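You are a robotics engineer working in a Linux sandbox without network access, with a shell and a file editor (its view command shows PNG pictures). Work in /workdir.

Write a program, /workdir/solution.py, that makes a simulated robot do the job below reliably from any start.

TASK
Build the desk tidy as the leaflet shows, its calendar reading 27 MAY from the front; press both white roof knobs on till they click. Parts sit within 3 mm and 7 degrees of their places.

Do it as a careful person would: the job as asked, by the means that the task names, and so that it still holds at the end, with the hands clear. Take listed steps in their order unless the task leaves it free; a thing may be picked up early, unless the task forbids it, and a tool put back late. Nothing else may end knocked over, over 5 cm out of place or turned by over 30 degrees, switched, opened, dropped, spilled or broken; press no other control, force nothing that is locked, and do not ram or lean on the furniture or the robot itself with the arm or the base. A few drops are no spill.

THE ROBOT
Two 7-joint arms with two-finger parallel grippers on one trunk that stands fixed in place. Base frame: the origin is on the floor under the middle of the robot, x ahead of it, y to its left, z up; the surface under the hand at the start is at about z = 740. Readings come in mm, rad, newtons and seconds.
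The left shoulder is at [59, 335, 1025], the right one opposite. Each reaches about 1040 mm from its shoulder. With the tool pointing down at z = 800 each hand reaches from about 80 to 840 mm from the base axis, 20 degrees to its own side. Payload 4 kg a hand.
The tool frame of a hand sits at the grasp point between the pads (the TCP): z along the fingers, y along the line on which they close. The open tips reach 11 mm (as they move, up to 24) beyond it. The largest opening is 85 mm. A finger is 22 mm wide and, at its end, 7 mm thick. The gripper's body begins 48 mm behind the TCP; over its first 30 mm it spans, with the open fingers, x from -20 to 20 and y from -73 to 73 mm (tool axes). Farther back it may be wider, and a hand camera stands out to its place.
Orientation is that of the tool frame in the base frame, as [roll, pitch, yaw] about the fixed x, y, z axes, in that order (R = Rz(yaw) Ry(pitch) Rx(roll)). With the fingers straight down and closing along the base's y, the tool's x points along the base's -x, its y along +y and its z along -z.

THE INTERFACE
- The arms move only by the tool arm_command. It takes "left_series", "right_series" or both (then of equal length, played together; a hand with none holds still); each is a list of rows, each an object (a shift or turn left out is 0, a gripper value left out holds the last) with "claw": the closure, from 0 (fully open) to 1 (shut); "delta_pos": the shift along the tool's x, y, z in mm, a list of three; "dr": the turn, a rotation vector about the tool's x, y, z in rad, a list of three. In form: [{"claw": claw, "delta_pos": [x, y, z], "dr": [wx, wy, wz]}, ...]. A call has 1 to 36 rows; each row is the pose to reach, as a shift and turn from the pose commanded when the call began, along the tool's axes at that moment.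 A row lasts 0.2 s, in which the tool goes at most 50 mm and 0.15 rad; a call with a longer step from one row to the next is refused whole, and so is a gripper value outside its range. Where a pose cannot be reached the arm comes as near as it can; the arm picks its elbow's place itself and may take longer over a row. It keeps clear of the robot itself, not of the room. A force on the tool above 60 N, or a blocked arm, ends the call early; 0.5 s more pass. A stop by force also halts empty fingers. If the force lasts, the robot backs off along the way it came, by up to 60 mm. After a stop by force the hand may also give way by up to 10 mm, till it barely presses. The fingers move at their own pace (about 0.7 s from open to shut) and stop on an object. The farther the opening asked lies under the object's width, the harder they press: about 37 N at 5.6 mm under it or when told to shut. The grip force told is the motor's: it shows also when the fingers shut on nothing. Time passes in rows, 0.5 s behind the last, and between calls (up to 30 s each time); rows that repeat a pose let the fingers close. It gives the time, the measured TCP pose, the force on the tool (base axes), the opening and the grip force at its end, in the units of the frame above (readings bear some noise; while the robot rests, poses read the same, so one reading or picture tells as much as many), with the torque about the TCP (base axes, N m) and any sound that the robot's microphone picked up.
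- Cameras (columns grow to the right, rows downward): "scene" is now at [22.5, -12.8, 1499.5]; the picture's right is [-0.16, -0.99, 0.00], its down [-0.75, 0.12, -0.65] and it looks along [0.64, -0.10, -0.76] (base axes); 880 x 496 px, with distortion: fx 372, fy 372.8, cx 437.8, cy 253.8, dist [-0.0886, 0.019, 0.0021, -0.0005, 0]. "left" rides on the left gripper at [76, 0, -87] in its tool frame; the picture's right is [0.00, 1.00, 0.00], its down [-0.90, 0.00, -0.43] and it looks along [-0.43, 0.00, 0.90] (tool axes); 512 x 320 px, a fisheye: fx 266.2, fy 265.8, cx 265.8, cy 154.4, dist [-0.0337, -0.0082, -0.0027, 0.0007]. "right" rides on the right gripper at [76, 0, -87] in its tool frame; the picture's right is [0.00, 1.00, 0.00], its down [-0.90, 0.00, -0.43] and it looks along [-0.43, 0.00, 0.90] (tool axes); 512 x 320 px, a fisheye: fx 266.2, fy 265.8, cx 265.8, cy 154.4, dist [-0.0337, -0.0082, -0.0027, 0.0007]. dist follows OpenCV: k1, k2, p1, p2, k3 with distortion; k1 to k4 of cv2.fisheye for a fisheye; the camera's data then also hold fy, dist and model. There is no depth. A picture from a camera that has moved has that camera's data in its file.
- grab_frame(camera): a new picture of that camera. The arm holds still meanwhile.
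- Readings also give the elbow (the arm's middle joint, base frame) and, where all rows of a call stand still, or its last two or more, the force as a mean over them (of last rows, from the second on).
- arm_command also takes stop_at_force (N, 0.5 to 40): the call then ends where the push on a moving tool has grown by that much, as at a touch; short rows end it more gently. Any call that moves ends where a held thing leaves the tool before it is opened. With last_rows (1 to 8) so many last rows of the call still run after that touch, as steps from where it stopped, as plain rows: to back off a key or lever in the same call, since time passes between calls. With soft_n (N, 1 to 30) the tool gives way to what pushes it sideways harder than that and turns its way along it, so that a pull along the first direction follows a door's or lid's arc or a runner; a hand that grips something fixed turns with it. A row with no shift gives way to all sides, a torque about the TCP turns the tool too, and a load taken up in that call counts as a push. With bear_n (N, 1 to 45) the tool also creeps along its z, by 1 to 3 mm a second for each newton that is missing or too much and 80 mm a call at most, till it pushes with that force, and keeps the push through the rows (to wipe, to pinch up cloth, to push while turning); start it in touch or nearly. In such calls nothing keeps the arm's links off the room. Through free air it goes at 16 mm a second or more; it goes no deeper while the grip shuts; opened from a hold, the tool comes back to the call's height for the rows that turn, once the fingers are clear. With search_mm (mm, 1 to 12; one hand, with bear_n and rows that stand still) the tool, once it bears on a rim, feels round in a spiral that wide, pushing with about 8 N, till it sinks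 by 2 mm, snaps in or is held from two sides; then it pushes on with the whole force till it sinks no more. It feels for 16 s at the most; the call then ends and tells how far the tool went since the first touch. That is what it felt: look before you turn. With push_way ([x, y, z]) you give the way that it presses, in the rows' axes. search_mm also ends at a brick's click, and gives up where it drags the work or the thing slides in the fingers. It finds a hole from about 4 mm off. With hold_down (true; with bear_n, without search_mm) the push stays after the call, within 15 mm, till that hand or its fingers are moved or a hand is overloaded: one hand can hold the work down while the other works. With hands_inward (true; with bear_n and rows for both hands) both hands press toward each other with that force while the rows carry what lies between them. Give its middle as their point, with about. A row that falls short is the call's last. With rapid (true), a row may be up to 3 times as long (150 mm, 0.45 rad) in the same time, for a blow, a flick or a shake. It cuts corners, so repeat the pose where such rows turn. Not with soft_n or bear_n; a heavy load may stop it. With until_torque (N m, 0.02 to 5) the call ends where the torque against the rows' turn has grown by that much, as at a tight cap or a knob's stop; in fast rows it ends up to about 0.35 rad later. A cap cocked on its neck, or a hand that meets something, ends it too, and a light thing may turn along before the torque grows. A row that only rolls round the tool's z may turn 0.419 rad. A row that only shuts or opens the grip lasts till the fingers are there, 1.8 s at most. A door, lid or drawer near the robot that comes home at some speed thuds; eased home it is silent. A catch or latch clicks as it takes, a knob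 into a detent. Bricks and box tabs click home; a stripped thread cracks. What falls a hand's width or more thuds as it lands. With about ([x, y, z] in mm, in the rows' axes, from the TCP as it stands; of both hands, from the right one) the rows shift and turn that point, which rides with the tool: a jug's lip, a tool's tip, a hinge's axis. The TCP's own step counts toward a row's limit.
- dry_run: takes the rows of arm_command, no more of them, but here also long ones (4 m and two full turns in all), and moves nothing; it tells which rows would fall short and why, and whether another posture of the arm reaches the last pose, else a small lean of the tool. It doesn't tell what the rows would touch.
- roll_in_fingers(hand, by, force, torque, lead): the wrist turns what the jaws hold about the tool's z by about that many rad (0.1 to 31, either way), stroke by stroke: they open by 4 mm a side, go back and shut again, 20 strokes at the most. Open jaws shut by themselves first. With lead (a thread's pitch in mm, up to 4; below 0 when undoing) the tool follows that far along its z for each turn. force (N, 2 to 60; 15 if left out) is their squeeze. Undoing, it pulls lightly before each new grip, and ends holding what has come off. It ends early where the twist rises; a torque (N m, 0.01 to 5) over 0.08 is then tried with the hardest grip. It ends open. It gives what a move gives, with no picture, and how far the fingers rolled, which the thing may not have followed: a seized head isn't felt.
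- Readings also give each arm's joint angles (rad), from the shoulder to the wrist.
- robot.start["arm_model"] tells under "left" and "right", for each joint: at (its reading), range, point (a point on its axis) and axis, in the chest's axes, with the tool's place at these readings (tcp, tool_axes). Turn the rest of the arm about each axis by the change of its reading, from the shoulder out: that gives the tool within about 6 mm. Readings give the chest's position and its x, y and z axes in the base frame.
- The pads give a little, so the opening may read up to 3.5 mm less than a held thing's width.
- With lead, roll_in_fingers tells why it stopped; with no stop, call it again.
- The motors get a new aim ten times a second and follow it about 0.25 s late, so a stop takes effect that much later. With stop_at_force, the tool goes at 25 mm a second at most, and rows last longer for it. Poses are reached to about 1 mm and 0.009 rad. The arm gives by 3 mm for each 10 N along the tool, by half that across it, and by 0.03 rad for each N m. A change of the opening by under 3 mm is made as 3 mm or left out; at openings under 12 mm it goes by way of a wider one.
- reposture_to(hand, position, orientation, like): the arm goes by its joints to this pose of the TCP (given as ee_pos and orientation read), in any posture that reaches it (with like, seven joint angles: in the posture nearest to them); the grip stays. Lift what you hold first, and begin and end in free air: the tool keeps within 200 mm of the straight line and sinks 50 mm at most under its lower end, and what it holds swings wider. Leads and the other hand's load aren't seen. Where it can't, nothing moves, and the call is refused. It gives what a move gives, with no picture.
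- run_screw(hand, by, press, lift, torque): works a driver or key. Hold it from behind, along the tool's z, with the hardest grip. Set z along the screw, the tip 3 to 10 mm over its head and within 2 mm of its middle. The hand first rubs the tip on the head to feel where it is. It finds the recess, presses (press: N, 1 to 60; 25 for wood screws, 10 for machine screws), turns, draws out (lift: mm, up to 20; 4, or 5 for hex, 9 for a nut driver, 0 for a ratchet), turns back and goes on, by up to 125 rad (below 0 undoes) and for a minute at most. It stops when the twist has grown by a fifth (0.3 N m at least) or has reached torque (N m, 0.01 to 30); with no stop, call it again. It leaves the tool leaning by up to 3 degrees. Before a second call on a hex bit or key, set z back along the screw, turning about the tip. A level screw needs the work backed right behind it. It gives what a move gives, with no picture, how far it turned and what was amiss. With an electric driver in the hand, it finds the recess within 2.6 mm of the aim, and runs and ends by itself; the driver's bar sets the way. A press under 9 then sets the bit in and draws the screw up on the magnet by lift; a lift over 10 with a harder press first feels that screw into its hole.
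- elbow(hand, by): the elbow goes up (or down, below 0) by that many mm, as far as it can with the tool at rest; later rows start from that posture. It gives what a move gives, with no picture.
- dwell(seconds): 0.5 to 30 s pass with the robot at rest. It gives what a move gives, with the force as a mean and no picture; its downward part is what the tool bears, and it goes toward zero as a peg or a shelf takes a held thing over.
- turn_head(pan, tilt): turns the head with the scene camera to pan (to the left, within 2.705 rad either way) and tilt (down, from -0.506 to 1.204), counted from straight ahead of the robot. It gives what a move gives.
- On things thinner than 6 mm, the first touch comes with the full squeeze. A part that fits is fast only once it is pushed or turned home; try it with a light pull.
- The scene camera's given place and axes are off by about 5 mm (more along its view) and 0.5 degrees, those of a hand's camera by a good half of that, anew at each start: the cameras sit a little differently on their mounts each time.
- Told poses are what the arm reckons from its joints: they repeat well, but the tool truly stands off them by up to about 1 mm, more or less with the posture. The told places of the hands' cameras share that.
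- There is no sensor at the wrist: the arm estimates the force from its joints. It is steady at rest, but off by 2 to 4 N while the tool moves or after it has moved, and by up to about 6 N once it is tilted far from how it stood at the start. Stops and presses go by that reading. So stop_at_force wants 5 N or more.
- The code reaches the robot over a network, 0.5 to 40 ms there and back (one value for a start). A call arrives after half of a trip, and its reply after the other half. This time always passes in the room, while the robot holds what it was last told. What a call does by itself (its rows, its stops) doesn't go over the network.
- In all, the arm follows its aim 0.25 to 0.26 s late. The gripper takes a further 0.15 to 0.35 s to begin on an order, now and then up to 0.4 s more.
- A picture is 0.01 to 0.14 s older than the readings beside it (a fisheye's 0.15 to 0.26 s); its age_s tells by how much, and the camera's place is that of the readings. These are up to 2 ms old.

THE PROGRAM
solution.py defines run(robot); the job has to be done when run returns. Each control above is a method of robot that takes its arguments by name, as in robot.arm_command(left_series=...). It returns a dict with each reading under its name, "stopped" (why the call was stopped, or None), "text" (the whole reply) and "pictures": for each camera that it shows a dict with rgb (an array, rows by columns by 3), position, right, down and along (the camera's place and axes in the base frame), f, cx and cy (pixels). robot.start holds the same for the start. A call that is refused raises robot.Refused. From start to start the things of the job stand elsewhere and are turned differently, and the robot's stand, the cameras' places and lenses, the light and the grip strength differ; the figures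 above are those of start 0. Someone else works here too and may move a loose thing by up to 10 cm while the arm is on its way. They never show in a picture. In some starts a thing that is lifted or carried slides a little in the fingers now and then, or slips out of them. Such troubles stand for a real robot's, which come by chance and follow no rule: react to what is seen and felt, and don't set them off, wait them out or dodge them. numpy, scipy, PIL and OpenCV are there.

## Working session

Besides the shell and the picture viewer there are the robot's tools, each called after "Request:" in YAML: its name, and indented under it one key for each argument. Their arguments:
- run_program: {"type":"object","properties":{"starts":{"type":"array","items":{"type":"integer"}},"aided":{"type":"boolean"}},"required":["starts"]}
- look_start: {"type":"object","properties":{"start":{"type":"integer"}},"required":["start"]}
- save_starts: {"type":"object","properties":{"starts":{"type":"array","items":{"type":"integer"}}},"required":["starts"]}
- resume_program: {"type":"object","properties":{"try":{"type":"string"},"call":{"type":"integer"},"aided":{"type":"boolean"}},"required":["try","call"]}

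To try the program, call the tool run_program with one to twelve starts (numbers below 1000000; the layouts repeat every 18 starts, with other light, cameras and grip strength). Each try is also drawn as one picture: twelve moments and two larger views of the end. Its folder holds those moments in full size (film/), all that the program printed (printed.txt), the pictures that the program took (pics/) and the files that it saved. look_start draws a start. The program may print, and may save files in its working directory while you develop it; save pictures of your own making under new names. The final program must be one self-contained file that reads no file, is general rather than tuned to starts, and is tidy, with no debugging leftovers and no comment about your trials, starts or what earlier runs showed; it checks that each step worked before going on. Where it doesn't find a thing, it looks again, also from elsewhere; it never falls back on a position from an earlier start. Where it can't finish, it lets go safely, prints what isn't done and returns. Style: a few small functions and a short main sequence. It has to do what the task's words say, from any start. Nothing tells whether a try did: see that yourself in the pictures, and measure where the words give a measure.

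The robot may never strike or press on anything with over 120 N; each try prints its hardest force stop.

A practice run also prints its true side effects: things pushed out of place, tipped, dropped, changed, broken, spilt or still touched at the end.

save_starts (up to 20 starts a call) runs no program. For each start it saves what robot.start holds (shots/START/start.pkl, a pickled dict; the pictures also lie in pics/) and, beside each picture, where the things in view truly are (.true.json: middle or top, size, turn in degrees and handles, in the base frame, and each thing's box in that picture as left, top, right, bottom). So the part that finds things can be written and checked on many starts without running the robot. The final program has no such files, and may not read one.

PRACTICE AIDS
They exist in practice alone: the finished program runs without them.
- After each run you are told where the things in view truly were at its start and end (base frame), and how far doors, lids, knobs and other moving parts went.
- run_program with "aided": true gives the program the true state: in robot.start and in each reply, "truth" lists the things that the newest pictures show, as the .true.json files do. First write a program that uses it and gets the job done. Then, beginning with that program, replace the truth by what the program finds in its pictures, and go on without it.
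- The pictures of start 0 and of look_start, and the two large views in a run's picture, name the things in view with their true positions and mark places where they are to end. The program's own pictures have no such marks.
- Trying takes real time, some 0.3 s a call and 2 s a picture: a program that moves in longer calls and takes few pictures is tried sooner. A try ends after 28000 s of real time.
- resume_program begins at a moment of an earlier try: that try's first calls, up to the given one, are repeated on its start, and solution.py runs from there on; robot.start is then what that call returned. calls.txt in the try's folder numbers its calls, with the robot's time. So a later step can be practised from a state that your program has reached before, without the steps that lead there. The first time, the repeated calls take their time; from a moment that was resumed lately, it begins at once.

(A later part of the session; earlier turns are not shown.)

```bash
cd /workdir/dev; ls -la . src; wc -l src/*.py; cat src/00_head.py src/10_shape.py
```

```text
.:
total 1360
drwxr-xr-x 3 agent agent    4096 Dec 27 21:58 .
drwxr-xr-x 7 agent agent    4096 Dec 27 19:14 ..
-rw-r--r-- 1 agent agent     800 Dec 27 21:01 a1.py
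-rwxr-xr-x 1 agent agent     118 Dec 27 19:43 build.sh
-rw-r--r-- 1 agent agent     295 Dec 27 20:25 ed.py
-rw-r--r-- 1 agent agent 1161860 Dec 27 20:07 faces.pkl
-rw-r--r-- 1 agent agent    1390 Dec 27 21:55 hues.py
-rwxr-xr-x 1 agent agent     279 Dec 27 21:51 lg.sh
-rw-r--r-- 1 agent agent    4937 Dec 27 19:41 lib0.py
-rw-r--r-- 1 agent agent       0 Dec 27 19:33 log.txt
-rw-r--r-- 1 agent agent    3344 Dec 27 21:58 mock.py
-rw-r--r-- 1 agent agent    2539 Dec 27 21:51 rp.py
-rw-r--r-- 1 agent agent    1409 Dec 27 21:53 slides.py
-rw-r--r-- 1 agent agent   90021 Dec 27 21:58 sol.py
drwxr-xr-x 2 agent agent    4096 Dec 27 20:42 src
-rw-r--r-- 1 agent agent     495 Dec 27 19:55 t1.py
-rw-r--r-- 1 agent agent    1628 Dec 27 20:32 t10.py
-rw-r--r-- 1 agent agent     952 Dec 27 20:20 t11.py
-rw-r--r-- 1 agent agent     626 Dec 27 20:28 t12.py
-rw-r--r-- 1 agent agent     541 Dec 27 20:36 t13.py
-rw-r--r-- 1 agent agent     981 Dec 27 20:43 t14.py
-rw-r--r-- 1 agent agent     317 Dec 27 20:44 t15.py
-rw-r--r-- 1 agent agent    1281 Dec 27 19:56 t2.py
-rw-r--r-- 1 agent agent    2270 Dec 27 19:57 t3.py
-rw-r--r-- 1 agent agent    1400 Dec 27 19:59 t4.py
-rw-r--r-- 1 agent agent    3229 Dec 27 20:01 t5.py
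-rw-r--r-- 1 agent agent    1903 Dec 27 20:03 t6.py
-rw-r--r-- 1 agent agent    1875 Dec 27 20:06 t7.py
-rw-r--r-- 1 agent agent    1581 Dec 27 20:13 t8.py
-rw-r--r-- 1 agent agent     709 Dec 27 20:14 t9.py
-rw-r--r-- 1 agent agent    1909 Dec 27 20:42 tail.py
-rw-r--r-- 1 agent agent    4230 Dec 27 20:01 tv.py
-rw-r--r-- 1 agent agent    1038 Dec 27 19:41 util.py
-rw-r--r-- 1 agent agent    4734 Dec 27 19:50 x1.py

src:
total 116
drwxr-xr-x 2 agent agent  4096 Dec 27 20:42 .
drwxr-xr-x 3 agent agent  4096 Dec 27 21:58 ..
-rw-r--r-- 1 agent agent  2509 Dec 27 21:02 00_head.py
-rw-r--r-- 1 agent agent  9211 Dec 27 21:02 10_shape.py
-rw-r--r-- 1 agent agent  3199 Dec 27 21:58 15_kit.py
-rw-r--r-- 1 agent agent  8514 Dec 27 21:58 17_parts.py
-rw-r--r-- 1 agent agent 15484 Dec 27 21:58 20_vision.py
-rw-r--r-- 1 agent agent  6426 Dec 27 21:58 30_arm.py
-rw-r--r-- 1 agent agent  8227 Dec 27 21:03 40_desk.py
-rw-r--r-- 1 agent agent 12341 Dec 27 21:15 50_find.py
-rw-r--r-- 1 agent agent 12039 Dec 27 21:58 60_plan.py
-rw-r--r-- 1 agent agent 12071 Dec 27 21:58 70_job.py
   99 src/00_head.py
  190 src/10_shape.py
   59 src/15_kit.py
  137 src/17_parts.py
  286 src/20_vision.py
  121 src/30_arm.py
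  155 src/40_desk.py
  248 src/50_find.py
  188 src/60_plan.py
  276 src/70_job.py
 1759 total
"""Builds the slot-together desk tidy and sets its calendar to 27 MAY.

Every part has a model made of boxes. The head camera finds the parts roughly, the hand
cameras fit the models' edges to a fraction of a millimetre, and each part is then picked,
measured in the fingers, lowered into its place and checked there.
Lengths are in mm, angles in rad, and poses are 4 x 4 matrices in the robot's base frame.
"""
import copy
import itertools
from collections import namedtuple
from functools import cached_property, lru_cache

import cv2
import numpy as np
from scipy import ndimage
from scipy.spatial import ConvexHull
from scipy.spatial.transform import Rotation

X, Y, Z = AXES = np.eye(3)
DEG = np.pi / 180
HANDS = ("left", "right")


def NOTE(*words):
    pass


class Trouble(Exception):
    """The job cannot go on."""


class Mishap(Trouble):
    """A step went wrong in a way that another go may mend."""


# ---------------------------------------------------------------- poses

def unit(v):
    return np.asarray(v, float) / np.linalg.norm(v)


def pose(at=(0, 0, 0), turn=(0, 0, 0)):
    """Pose from a place and a rotation vector or matrix."""
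    T = np.eye(4)
    T[:3, :3] = turn if np.ndim(turn) == 2 else Rotation.from_rotvec(turn).as_matrix()
    T[:3, 3] = at
    return T


def spin(axis, angle):
    return pose(turn=np.asarray(axis, float) * angle)


def aimed(at, z, y):
    """Pose with the given z axis and its y axis as near to y as can be."""
    z = unit(z)
    y = unit(y - z * np.dot(y, z))
    return pose(at, np.c_[np.cross(y, z), y, z])


def inv(T):
    return pose(-T[:3, :3].T @ T[:3, 3], T[:3, :3].T)


def put(T, points):
    return np.asarray(points, float) @ T[:3, :3].T + T[:3, 3]


def twist(T):
    """Shift and rotation vector of a pose."""
    return np.r_[T[:3, 3], Rotation.from_matrix(T[:3, :3]).as_rotvec()]


def apart(A, B):
    """Distance and angle between two poses."""
    d = twist(inv(A) @ B)
    return np.linalg.norm(d[:3]), np.linalg.norm(d[3:])


def between(A, B, count):
    """So many even steps from pose A, the last one being B."""
    d = twist(inv(A) @ B)
    return [A @ pose(d[:3] * k / count, d[3:] * k / count) for k in range(1, count + 1)]


def raised(T, by):
    return pose(Z * by) @ T


def turned(T, angle, about=(0, 0, 0)):
    """The pose turned about the upright through one of its own points."""
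    at = put(T, about)
    return pose(at, Z * angle) @ pose(-at) @ T


def heading(T):
    return np.arctan2(T[1, 0], T[0, 0])


# ---------------------------------------------------------------- shapes

def depth_in(boxes, points):
    """How deep each point lies in the deepest of the boxes (below 0: how far outside)."""
    p = points[..., None, :]
    return np.minimum(p - boxes[:, 0::2], boxes[:, 1::2] - p).min(-1).max(-1)


def ticks(lo, hi, step, rim=0.0):
    rim = min(rim, (hi - lo) / 4)
    n = max(2, round((hi - lo - 2 * rim) / step))
    return lo + rim + (np.arange(n) + 0.5) * (hi - lo - 2 * rim) / n


def box_lines(box, step, rim=None):
    """The twelve edges of a box, each as (points, axis); without a rim the points reach the corners."""
    span = np.reshape(box, (3, 2))
    for k in range(3):
        i, j, (lo, hi) = (k + 1) % 3, (k + 2) % 3, span[k]
        t = np.linspace(lo, hi, int((hi - lo) / step) + 2) if rim is None else ticks(lo, hi, step, rim)
        for u, v in itertools.product(span[i], span[j]):
            yield u * AXES[i] + v * AXES[j] + t[:, None] * AXES[k], k


def ring(centre, axis, radius, count=12):
    """Points on a circle with the directions there, as (n, 6)."""
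    a = np.linspace(0, 2 * np.pi, count, endpoint=False)[:, None]
    u, v, _ = aimed(centre, axis, [0.3, 0.5, 0.1])[:3, :3].T
    return np.c_[centre + radius * (u * np.cos(a) + v * np.sin(a)), v * np.cos(a) - u * np.sin(a)]


class Shape:
    """Boxes (x0, x1, y0, y1, z0, z1, colour) less cuts, with points on their edges and faces.

    Blunt boxes stand for round things: they hide and block, and their edges are given as curves.
    """

    def __init__(self, boxes, cuts=(), blunt=(), curves=(), step=3.0):
        self.colours = [b[6] for b in [*boxes, *blunt]]
        self.boxes = np.array([b[:6] for b in [*boxes, *blunt]], float)
        self.sharp, self.cuts = self.boxes[:len(boxes)], np.array(cuts, float).reshape(-1, 6)
        self.curves, self.step = curves, step
        self.lo, self.hi = self.boxes[:, 0::2].min(0), self.boxes[:, 1::2].max(0)
        self.middle, self.size = (self.lo + self.hi) / 2, self.hi - self.lo
        self.corners = np.array(list(itertools.product(*zip(self.lo, self.hi))))
        self.box_corners = np.array([c for box in self.boxes for c in itertools.product(*box.reshape(3, 2))])

    def holds(self, points):
        inside = depth_in(self.boxes, points) > 0
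        return inside & (depth_in(self.cuts, points) < 0) if len(self.cuts) else inside

    @cached_property
    def frame(self):
        """Points all along the boxes' edges, for clearances."""
        steps = np.clip((self.boxes[:, 1::2] - self.boxes[:, 0::2]).min(1) / 3, 4, 40)
        return np.vstack([p for box, step in zip(self.boxes, steps) for p, _ in box_lines(box, step)])

    @cached_property
    def edges(self):
        """Points on the sharp edges with the directions there, as (n, 6)."""
        rims = [np.clip(cut.reshape(3, 2), box[0::2, None], box[1::2, None]) for cut in self.cuts for box in self.sharp]
        found = [np.zeros((0, 6)), *self.curves]
        for box in [*self.sharp, *(r for r in rims if np.ptp(r, axis=1).all())]:
            for p, k in box_lines(box, self.step, 1.5):
                a, b = 0.1 * AXES[k - 1], 0.1 * AXES[k - 2]
                p = p[self.holds(p[:, None] + [a + b, a - b, b - a, -a - b]).sum(1) % 2 == 1]
                found.append(np.c_[p, np.tile(AXES[k], (len(p), 1))])
        return np.unique(np.vstack(found).round(3), axis=0)

    def outline(self, eye):
        return self.edges

    @cached_property
    def faces(self):
        """Points on the broad faces with their normals, as (n, 6), and their colours."""
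        found, colours = [], []
        for (box, colour), k, side in itertools.product(zip(self.boxes, self.colours), range(3), (0, 1)):
            span, normal = box.reshape(3, 2), AXES[k] * (2 * side - 1)
            p = np.array(list(itertools.product(*([span[k, side]] if i == k else ticks(*span[i], 2 * self.step, 1)
                                                  for i in range(3)))))
            broad = colour is not None and np.delete(np.ptp(span, axis=1), k).min() > 7
            p = p[self.holds(p - 0.1 * normal) & ~self.holds(p + 0.1 * normal) & broad]
            found.append(np.c_[p, np.tile(normal, (len(p), 1))])
            colours += [colour] * len(p)
        return np.vstack(found), np.array(colours)

    @cached_property
    def rests(self):
        """The poses in which the shape lies firmly on the plane z = 0 with its middle over the origin."""
        hull, found = ConvexHull(self.frame), []
        mass = np.average(self.boxes.reshape(-1, 3, 2).mean(2), 0, np.ptp(self.boxes.reshape(-1, 3, 2), axis=2).prod(1))
        for plane in np.unique(hull.equations.round(6), axis=0):
            T = pose(-Z * plane[3]) @ inv(aimed([0, 0, 0], -plane[:3], Y if abs(plane[1]) < 0.9 else Z))
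            T = raised(T, -put(T, self.frame)[:, 2].min())
            points, centre = put(T, self.frame), put(T, mass)
            foot = ConvexHull(points[points[:, 2] < 0.05, :2], qhull_options="QJ").equations
            if (foot @ [*centre[:2], 1]).max() < -0.2 * centre[2]:
                found.append(pose(-put(T, self.middle) * [1, 1, 0]) @ T)
        return sorted(found, key=lambda T: -T[2, 2])


class Ball(Shape):
    """A ball round the origin, whose outline depends on where it is seen from."""

    def __init__(self, radius, foot, colour):
        r = radius * 0.55
        super().__init__([], blunt=[(-r, r, -r, r, -r, r, colour)], step=1.5)
        self.radius, self.lo[2] = radius, -foot
        self.corners = np.array(list(itertools.product((-radius, radius), (-radius, radius), (-foot, radius))))
        self.size, self.rests = np.ptp(self.corners, axis=0), [pose(Z * foot)]

    def outline(self, eye):
        k = (self.radius / np.linalg.norm(eye)) ** 2
        return ring(k * eye, eye, self.radius * np.sqrt(1 - k), 40)


class Body:
    """A shape at a pose. With a parent, it moves with that body."""

    def __init__(self, shape, local=None, parent=None):
        self.shape, self.local, self.parent = shape, local, parent

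    @property
    def T(self):
        return self.parent.T @ self.local if self.parent else self.local

    @T.setter
    def T(self, T):
        self.local = inv(self.parent.T) @ T if self.parent else T

    @property
    def middle(self):
        return put(self.T, self.shape.middle)

    def hides(self, points, eye):
        """Which points this body hides from the eye."""
        back = inv(self.T)
        p = put(back, points)
        d = put(back, eye) - p
        d[np.abs(d) < 1e-9] = 1e-9
        a = (self.shape.boxes[:, 0::2] + 0.05 - p[:, None]) / d[:, None]
        b = (self.shape.boxes[:, 1::2] - 0.05 - p[:, None]) / d[:, None]
        enter, leave = np.minimum(a, b).max(-1), np.maximum(a, b).min(-1)
        return ((enter < leave) & (leave > 0) & (enter < 1)).any(1)

    def exposure(self, eyes, others):
        """How much of this body's faces shows from each eye, as a share of the most that does."""
        faces = self.shape.faces[0][::1 + len(self.shape.faces[0]) // 200]
        points, normals = put(self.T, faces[:, :3]), faces[:, 3:] @ self.T[:3, :3].T
        near = [self, *(other for other in others if self.clearance([other], 150) < 150)]
        areas = np.array([np.maximum(normals @ unit(eye - self.middle), 0)
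                          @ ~np.any([body.hides(points, eye) for body in near], axis=0) for eye in eyes])
        return areas / max(areas.max(), 1e-9)

    def clearance(self, others, enough=25.0):
        """The least distance to the other bodies, up to enough; below 0 they overlap."""
        least, back = enough, inv(self.T)
        for other in others:
            T = back @ other.T
            corners = put(T, other.shape.corners)
            if np.maximum(corners.min(0) - self.shape.hi, self.shape.lo - corners.max(0)).max() < least:
                for shape, p in (self.shape, put(T, other.shape.frame)), (other.shape, put(inv(T), self.shape.frame)):
                    p = p[((p > shape.lo - least) & (p < shape.hi + least)).all(1)]
                    least = min(least, -depth_in(shape.boxes, p).max(initial=-least))
        return least


def both(box):
    """A box and its mirror image in x."""
    return [box, (-box[1], -box[0], *box[2:])]


def tip_reach(width):
    """How far the finger tips stand beyond the TCP at an opening."""
    return 24.3 - 57.15 * (1 - np.cos(np.arcsin((width / 2 - 5.5) / 57.15)))


@lru_cache
def gripper(width, grown=0):
    """The fingers with their links, the hand, the cameras and the wrist, in the tool frame."""
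    w, tip = width / 2, tip_reach(width)
    finger = [(11, w, w + 7, tip - 37, tip), (11, w, w + 14.5, tip - 43, tip - 7),
              (15, w, w + 27, tip - 52, tip - 44), (20, min(w, 8), min(w + 45, 73), -80, tip - 52)]
    boxes = [(-x - grown, x + grown, *sorted((s * y0, s * (y1 + grown))), z0, z1 + grown, None)
             for x, y0, y1, z0, z1 in finger for s in (-1, 1)]
    hand = [(-20, 20, -40, 40, -80, -48, None), (-46, 46, -50, 50, -355, -80, None),
            (50, 100, -22, 22, -115, -68, None), (0, 90, -50, 50, -205, -140, None)]
    return Shape([], blunt=boxes + hand[:2 if grown else 4])
```

```bash
cd /workdir/dev; cat src/15_kit.py src/17_parts.py
```

```text
# ---------------------------------------------------------------- the kit
# A part's frame lies as in the finished tidy: x to the right seen from the front, y to the back, z up.

def gap(u):
    return u - 3.25, u + 3.25


def tall_wall(side):
    """The ledge is on the face that looks to the middle of the tidy."""
    ledge = (*sorted((-3 * side, -8.5 * side)), -38, 21.5, 0, 26, "wood")
    return Shape([(-3, 3, -38, 38, 0, 84, "purple"), (-3, 3, -15, 9, -8, 0, "purple"), ledge],
                 [(-4, 4, *gap(-25), 45, 85), (-4, 4, *gap(25), -1, 35)], [(-2.3, 2.3, -11.3, -6.7, 84, 100, "wood")])


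def flower():
    hearts = [put(spin(Y, k * np.pi / 3), 10 * Z) + 24 * Z for k in range(6)]
    petals = np.vstack([ring(heart, Y, 6.7, 18) for heart in hearts])
    outer = (np.linalg.norm(petals[:, None, :3] - hearts, axis=2).min(1) > 6.6) & (petals[:, 2] > 12.5)
    face = np.vstack([petals[outer & (np.linalg.norm(petals[:, :3] - 24 * Z, axis=1) > 10)], ring(24 * Z, Y, 5.3)])
    return Shape([(-13, 13, -3, 3, 0, 7.5, "orange"), (-9, 9, -3, 3, -6, 0, "orange")], (),
                 [(-6, 6, -3, 3, 7.5, 37, "orange"), (-15.2, 15.2, -3, 3, 16, 32, "orange")],
                 [face + [0, y, 0, 0, 0, 0] for y in (-3, 3)])


def bar(colour):
    return Shape([(-36, 36, -6, 6, -6, 6, colour)])


def cube(colour):
    return Shape([(-18, 18, -18, 18, -18, 18, colour)])


BASE = Shape([(-130, 130, -46, 46, -13, 0, "wood")],
             [*both((*gap(40.5), -16.3, 8.2, -9, 1)), *both((*gap(108.5), -16.3, 8.2, -9, 1)),
              *both((42.3, 72.8, *gap(24), -9, 1))])
BACK_WALL = Shape([(-123.5, 123.5, -3, 3, 0, 70, "wood"), *both((42.5, 72.5, -3, 3, -8, 0, "wood"))],
                  [c for x, z in ((40.5, 35), (74.5, 52), (108.5, 35)) for c in both((*gap(x), -4, 4, z, 71))])
END_WALL = Shape([(-3, 3, -38, 38, 0, 70, "teal"), (-3, 3, -15, 9, -8, 0, "teal")],
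                 [(-4, 4, *gap(-25), 45, 71), (-4, 4, *gap(25), -1, 35)])
DIVIDER = Shape([(-3, 3, -38, 38, 0, 70, "yellow")], [(-4, 4, *gap(y), -1, 52) for y in (-25, 25)])
FRONT_PANEL = Shape([(-43, 43, -3, 3, 45, 70, "pink"), (-36.7, 43, -3, 3, 0, 45, "pink")],
                    [(*gap(28), -4, 4, -1, 45), (*gap(-6), -4, 4, 52, 71)])
DRAWER = Shape([(-31.5, 31.5, -28.5, -24.6, 0, 24, "pink"), (-31.5, 31.5, 25, 28.5, 0, 24, "wood"),
                *both((28, 31.5, -24.6, 25, 0, 24, "wood")), (-28, 28, -24.6, 25, 0, 3.8, "wood")],
               blunt=[(-6, 6, -39.5, -28.5, 6, 18, None)])
SHELF = Shape([(-37, 37, -29.5, 29.5, 0, 6, "wood"), (-25, 25, 8.5, 14.4, 6, 34, "wood")])
ROOF = Shape([(-52, 52, -29, 29, 0, 6, "wood")], [(-9.2, 9.2, *gap(0), -1, 7)],
             curves=[ring([x, 0, 6], Z, 2.7, 8) for x in (-40.5, 40.5)])
KNOB = Ball(7.5, 6.5, "white")

TABLE_TOP = 740.0
TABLE = Shape([(-400, 400, -605, 605, -25, 0, "table")], step=25)
WALLS = Shape([(400, 900, -1100, 1100, -100, 1200, None), (-900, 900, -1100, -605, -100, 1200, None)])
LEAFLET = Shape([(0, 2, -215, 215, 0, 308, "paper")], step=12)
MAT = Shape([(-131, 131, -135, 135, 0, 6, "dark")], step=8)
STAND = Shape([(-126, 126, -28, 28, -12, 0, "dark")], step=8)
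RACK = Shape([(-136, 136, -126, 48, -12, 0, "dark")], step=8)


# Printed marks as bitmaps: digits of 16 x 24 dots a mm apart, words of 48 x 12 dots 2/3 mm apart.
MARKS = {
    "0": "01800ff01ff83ffc7c3c781e781ef81ef81ef81ef81ff81ff81ff81ff81ff81ef81ef81e783e7c3c3ffc3ff80ff003c0",
    "1": "01c007e00fe03fe07fe073e001e001e001e001e001e001e001e001e001e001e003e003e003f03ffe7fff7fff7fff7fff",
    "2": "000007f01ffc3ffe7c3e781e301f001e001e003e007e00fc01f803f007e00fc01f803f007e00ff00ffffffffffffffff",
    "3": "03c01ff83ffc7ffe7c3e781e001e001e003e00fc03f803f803fc007e003f001f301f781ff83f7fff7ffe3ffc1ff80000",
    "4": "00000078007c00fc01fc03fc03fc077c0e3c0e3c1c3c3c3c783c703cf03cf87effffffffffff00fe007e003e003e003c",
    "7": "ffffffffffffffff001f003e003c007c00f800f001f001e003e003c007c007c007800f800f800f800f800f800f800f80",
    "8": "07e01ff83ffc7c3e781e781e781e781e3c3c3ffc0ff00ff03ffc7c3e781ef81ff81ff81ff81f781e7c3e3ffc1ff807e0",
    "MAY": "00000020000001e1c070030001e3e0ff9f8003fff1ff3f8003fffffe3f0003fffffe3f00"
           "03fffffe3e0003ffffff3c0001ffffff3c0001ffff9e3c0001ff7f0c3c00001c0e000800",
    "JUNE": "07800ce0c7fc07cc1cf0effc03dc1cf8ef1801dc1cf8ef0001dc1cfcef0001dc1cffeffc"
            "01dc1cffeffc01dc1ce7ef00018c1ce7ef003f8f38e3ef803f87f8c3effe1e03e001c7fc",
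    "JULY": "00c003c0081001ff07e01c3801ff07f01ef001ff87f00ff001ff87f007e001ff87f007c0"
            "01ff87f803c001ff8ff803c007fffffe03c00ff7fffe07c00fe3fffe07c00fc1f8f86180"}


def printed(text, depth, normal, up=Z):
    """A printed face: its pose on the part and its marks at two dots a mm."""
    rows, scale = (24, 2) if len(text) == 1 else (12, 4 / 3)
    dots = np.unpackbits(np.frombuffer(bytes.fromhex(MARKS[text]), np.uint8)).reshape(rows, -1)
    marks = np.pad(cv2.resize(dots.astype(np.float32), None, fx=scale, fy=scale), 3)
    return aimed(depth * normal, normal, up), cv2.GaussianBlur(marks, (0, 0), 1)


Grip = namedtuple("Grip", "T width cost")


def grips(at, across, width, tilts=(0, 15, 30, 42), up=Z, play=11.0, cost=0.0):
    """Grips in a part's frame that close along across and reach down to at, leaning by each tilt either way."""
    found = []
    for tilt in sorted({side * t * DEG for t in tilts for side in (1, -1)}):
        back, rise = put(spin(across, tilt), up), 11 * np.sin(tilt)
        tips = at + abs(rise) * up - np.clip(rise, -play, play) * np.cross(across, up)
        found += [Grip(aimed(tips + back * tip_reach(width), -back, flip * across), width, cost + tilt ** 2)
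                  for flip in (1, -1)]
    return found


@lru_cache
def spare_grips(shape):
    """Grips across a shape from each of its six sides: in the middle and near the ends, deep and less deep."""
    solid = Shape([(*box, None) for box, colour in zip(shape.boxes, shape.colours) if colour])
    found = []
    for up, across in itertools.product([*AXES, *-AXES], AXES):
        if abs(up @ across) > 0.5:
            continue
        side = np.cross(across, up)
        s, a, h = (solid.frame @ np.c_[side, across, up]).T
        end = np.ptp(s) / 2 - 12
        for off in (0, -end, end) if end > 15 else (0,):
            at = (s.min() + s.max()) / 2 + off
            near, deepest = abs(s - at) < 11, h.min() + 1.5
            for height in {max(h[near].max() - depth, deepest) for depth in (17, 33 * (len(shape.boxes) > 1) or 17)}:
                span = a[near & (h > height + 1)]
                if np.ptp(span) < 80:
                    tips = side * at + up * height + across * (span.min() + span.max()) / 2
                    found += grips(tips, across, np.ptp(span), (0, 20, 35, 45, 55), up, max(end + 4 - abs(off), 3),
                                   0.5 + abs(off) / 30 + np.ptp(span) / 80)
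    return found


ONE_WAY = [np.eye(4)]
TWO_WAYS = [np.eye(4), spin(Z, np.pi)]
CUBE_WAYS = [pose(turn=R.round()) for R in Rotation.create_group("O").as_matrix()]
BAR_WAYS = [S for S in CUBE_WAYS if S[0, 0]]


class Part(Body):
    """A piece of the kit, and how it goes into the tidy.

    place is its pose there, same lists the turns of it that are as good, and holds the grips to set it with.
    way lists the poses, from its place, that it is led through; at the last one it is let go. With a push,
    it is then pushed home at that height. It is lined up with the part named in on, or else with the base.
    """

    def __init__(self, name, shape, place, holds, same=ONE_WAY, way=ONE_WAY, push=None, on=None, prints=()):
        super().__init__(shape)
        self.name, self.place, self.same, self.way, self.push, self.on = name, place, same, way, push, on
        self.holds = [hold._replace(T=S @ hold.T) for S in (same if len(same) > 2 else ONE_WAY) for hold in holds]
        self.prints, self.placed, self.home, self.origin = prints, False, None, None

    @property
    def grips(self):
        return self.holds + (spare_grips(self.shape) if len(self.shape.sharp) else [])

    @property
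    def racked(self):
        """Whether it stands in the holder that it came in."""
        return self.home is not None and np.dot(apart(self.T, self.home), [1, 70]) < 30


def rolled(x, z, angle, edge):
    """A shift, and a roll about the bottom edge at x = edge that lifts the other one."""
    return pose([x + edge, 0, z], Y * angle * DEG * np.sign(edge)) @ pose(-X * edge)


def kit():
    """The parts in the order of the leaflet."""
    sides = {"left": -1, "right": 1}
    cube_hold = grips(Z * 2, Y, 36, (0, 15))
    return [
        Part("back wall", BACK_WALL, pose(24 * Y), [g for x in (0, -57, 57) for g in grips([x, 0, 54], Y, 6, (0, 15, 30, 40, 50), cost=abs(x) / 30)],
             TWO_WAYS),
        *(Part(f"{n} tall wall", tall_wall(s), pose([40.5 * s, -1, 0]), grips(64 * Z, X, 6)) for n, s in sides.items()),
        *(Part(f"{n} end wall", END_WALL, pose([108.5 * s, -1, 0]), grips(52 * Z, X, 6)) for n, s in sides.items()),
        *(Part(f"{n} front panel", FRONT_PANEL, pose([80.5 * s, -26, 0], Z * np.pi * (s < 0)),
               grips([-6, 0, 52], Y, 6, (0, 15)) + grips([-6, 0, 58], Y, 6, (0, 15, 30), cost=1)) for n, s in sides.items()),
        *(Part(f"{n} divider", DIVIDER, pose([74.5 * s, -1, 0]),
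               grips(53 * Z, X, 6) + grips(58 * Z, X, 6, cost=1), TWO_WAYS) for n, s in sides.items()),
        Part("drawer", DRAWER, pose(-8.5 * Y), grips([0, 26.75, 9], Y, 3.5, (0,)), push=1.5,
             way=[pose(-20 * Y) @ W for W in (rolled(2, 28, 7, -31.5), rolled(2, 22, 7, -31.5), rolled(-0.8, 22, 7, -31.5),
                                              pose([-0.8, 0, 22]), pose([0, 0, 15]), pose())]),
        Part("shelf", SHELF, pose([0, -9, 26]), grips([0, 11.45, 19], Y, 5.9, (0,)),
             way=[pose([0, -6, 0])], push=1.5),
        Part("green bar", bar("green"), pose([0, -6.5, 38]), grips(Z * -4, Y, 12, (0, 15)), BAR_WAYS, [pose(-21 * Y)], 5.5, "shelf"),
        Part("blue bar", bar("blue"), pose([0, -18.5, 38]), grips(Z * -0.3, Y, 12, (0, 15)), BAR_WAYS, [pose(-12.5 * Y)], 5.5, "shelf"),
        Part("white bar", bar("white"), pose([0, -30.5, 38]), grips(Z * 1.5, Y, 12, (0,)), way=[pose([0, -1.2, 5])],
             push=5.5, on="shelf", prints=[printed("MAY", 6, -Y), printed("JUNE", 6, Z, Y), printed("JULY", 6, Y)]),
        Part("pink cube", cube("pink"), pose([-18.5, -19, 62]), cube_hold, on="shelf", way=[pose([4, -1, 50]), pose([4, -1, 4]), pose([-0.3, -1, 4]), pose([-0.3, -1, 0])],
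             prints=[printed("2", 18, -Y), printed("0", 18, Z, Y), printed("1", 18, -X), printed("3", 18, X),
                     printed("4", 18, Y)]),
        Part("cream cube", cube("cream"), pose([18.5, -19, 62]), cube_hold, on="shelf", way=[pose([0, -1, 0])],
             prints=[printed("7", 18, -Y), printed("8", 18, -Z, -Y), printed("0", 18, -X, -Y)]),
        Part("roof", ROOF, pose([0, -10, 84]), grips(Z * -1, Y, 58, (0, 15, 30)), TWO_WAYS),
        *(Part(f"{n} knob", KNOB, pose([40.5 * s, -10, 96.5]), grips(-4.5 * Z, Y, 15),
               [spin(Z, a * DEG) for a in range(0, 360, 30)], on=f"{n} tall wall") for n, s in sides.items()),
        Part("flower", flower(), pose([0, -10, 90]), grips(20 * Z, Y, 6), TWO_WAYS, on="roof")]


# How the flat parts come packed in their rack.
RACKED = {"left end wall": pose([-110, 0, 0]), "left divider": pose([-66, 0, -8]), "left tall wall": pose([-22, 0, 0]),
          "right end wall": pose([22, 0, 0]), "right divider": pose([66, 0, -8]), "right tall wall": pose([110, 0, 0]),
          "left front panel": pose([-79.2, -92, -8], Z * np.pi), "right front panel": pose([20.9, -92, -8]),
          "flower": pose([105, -92, 0])}
```

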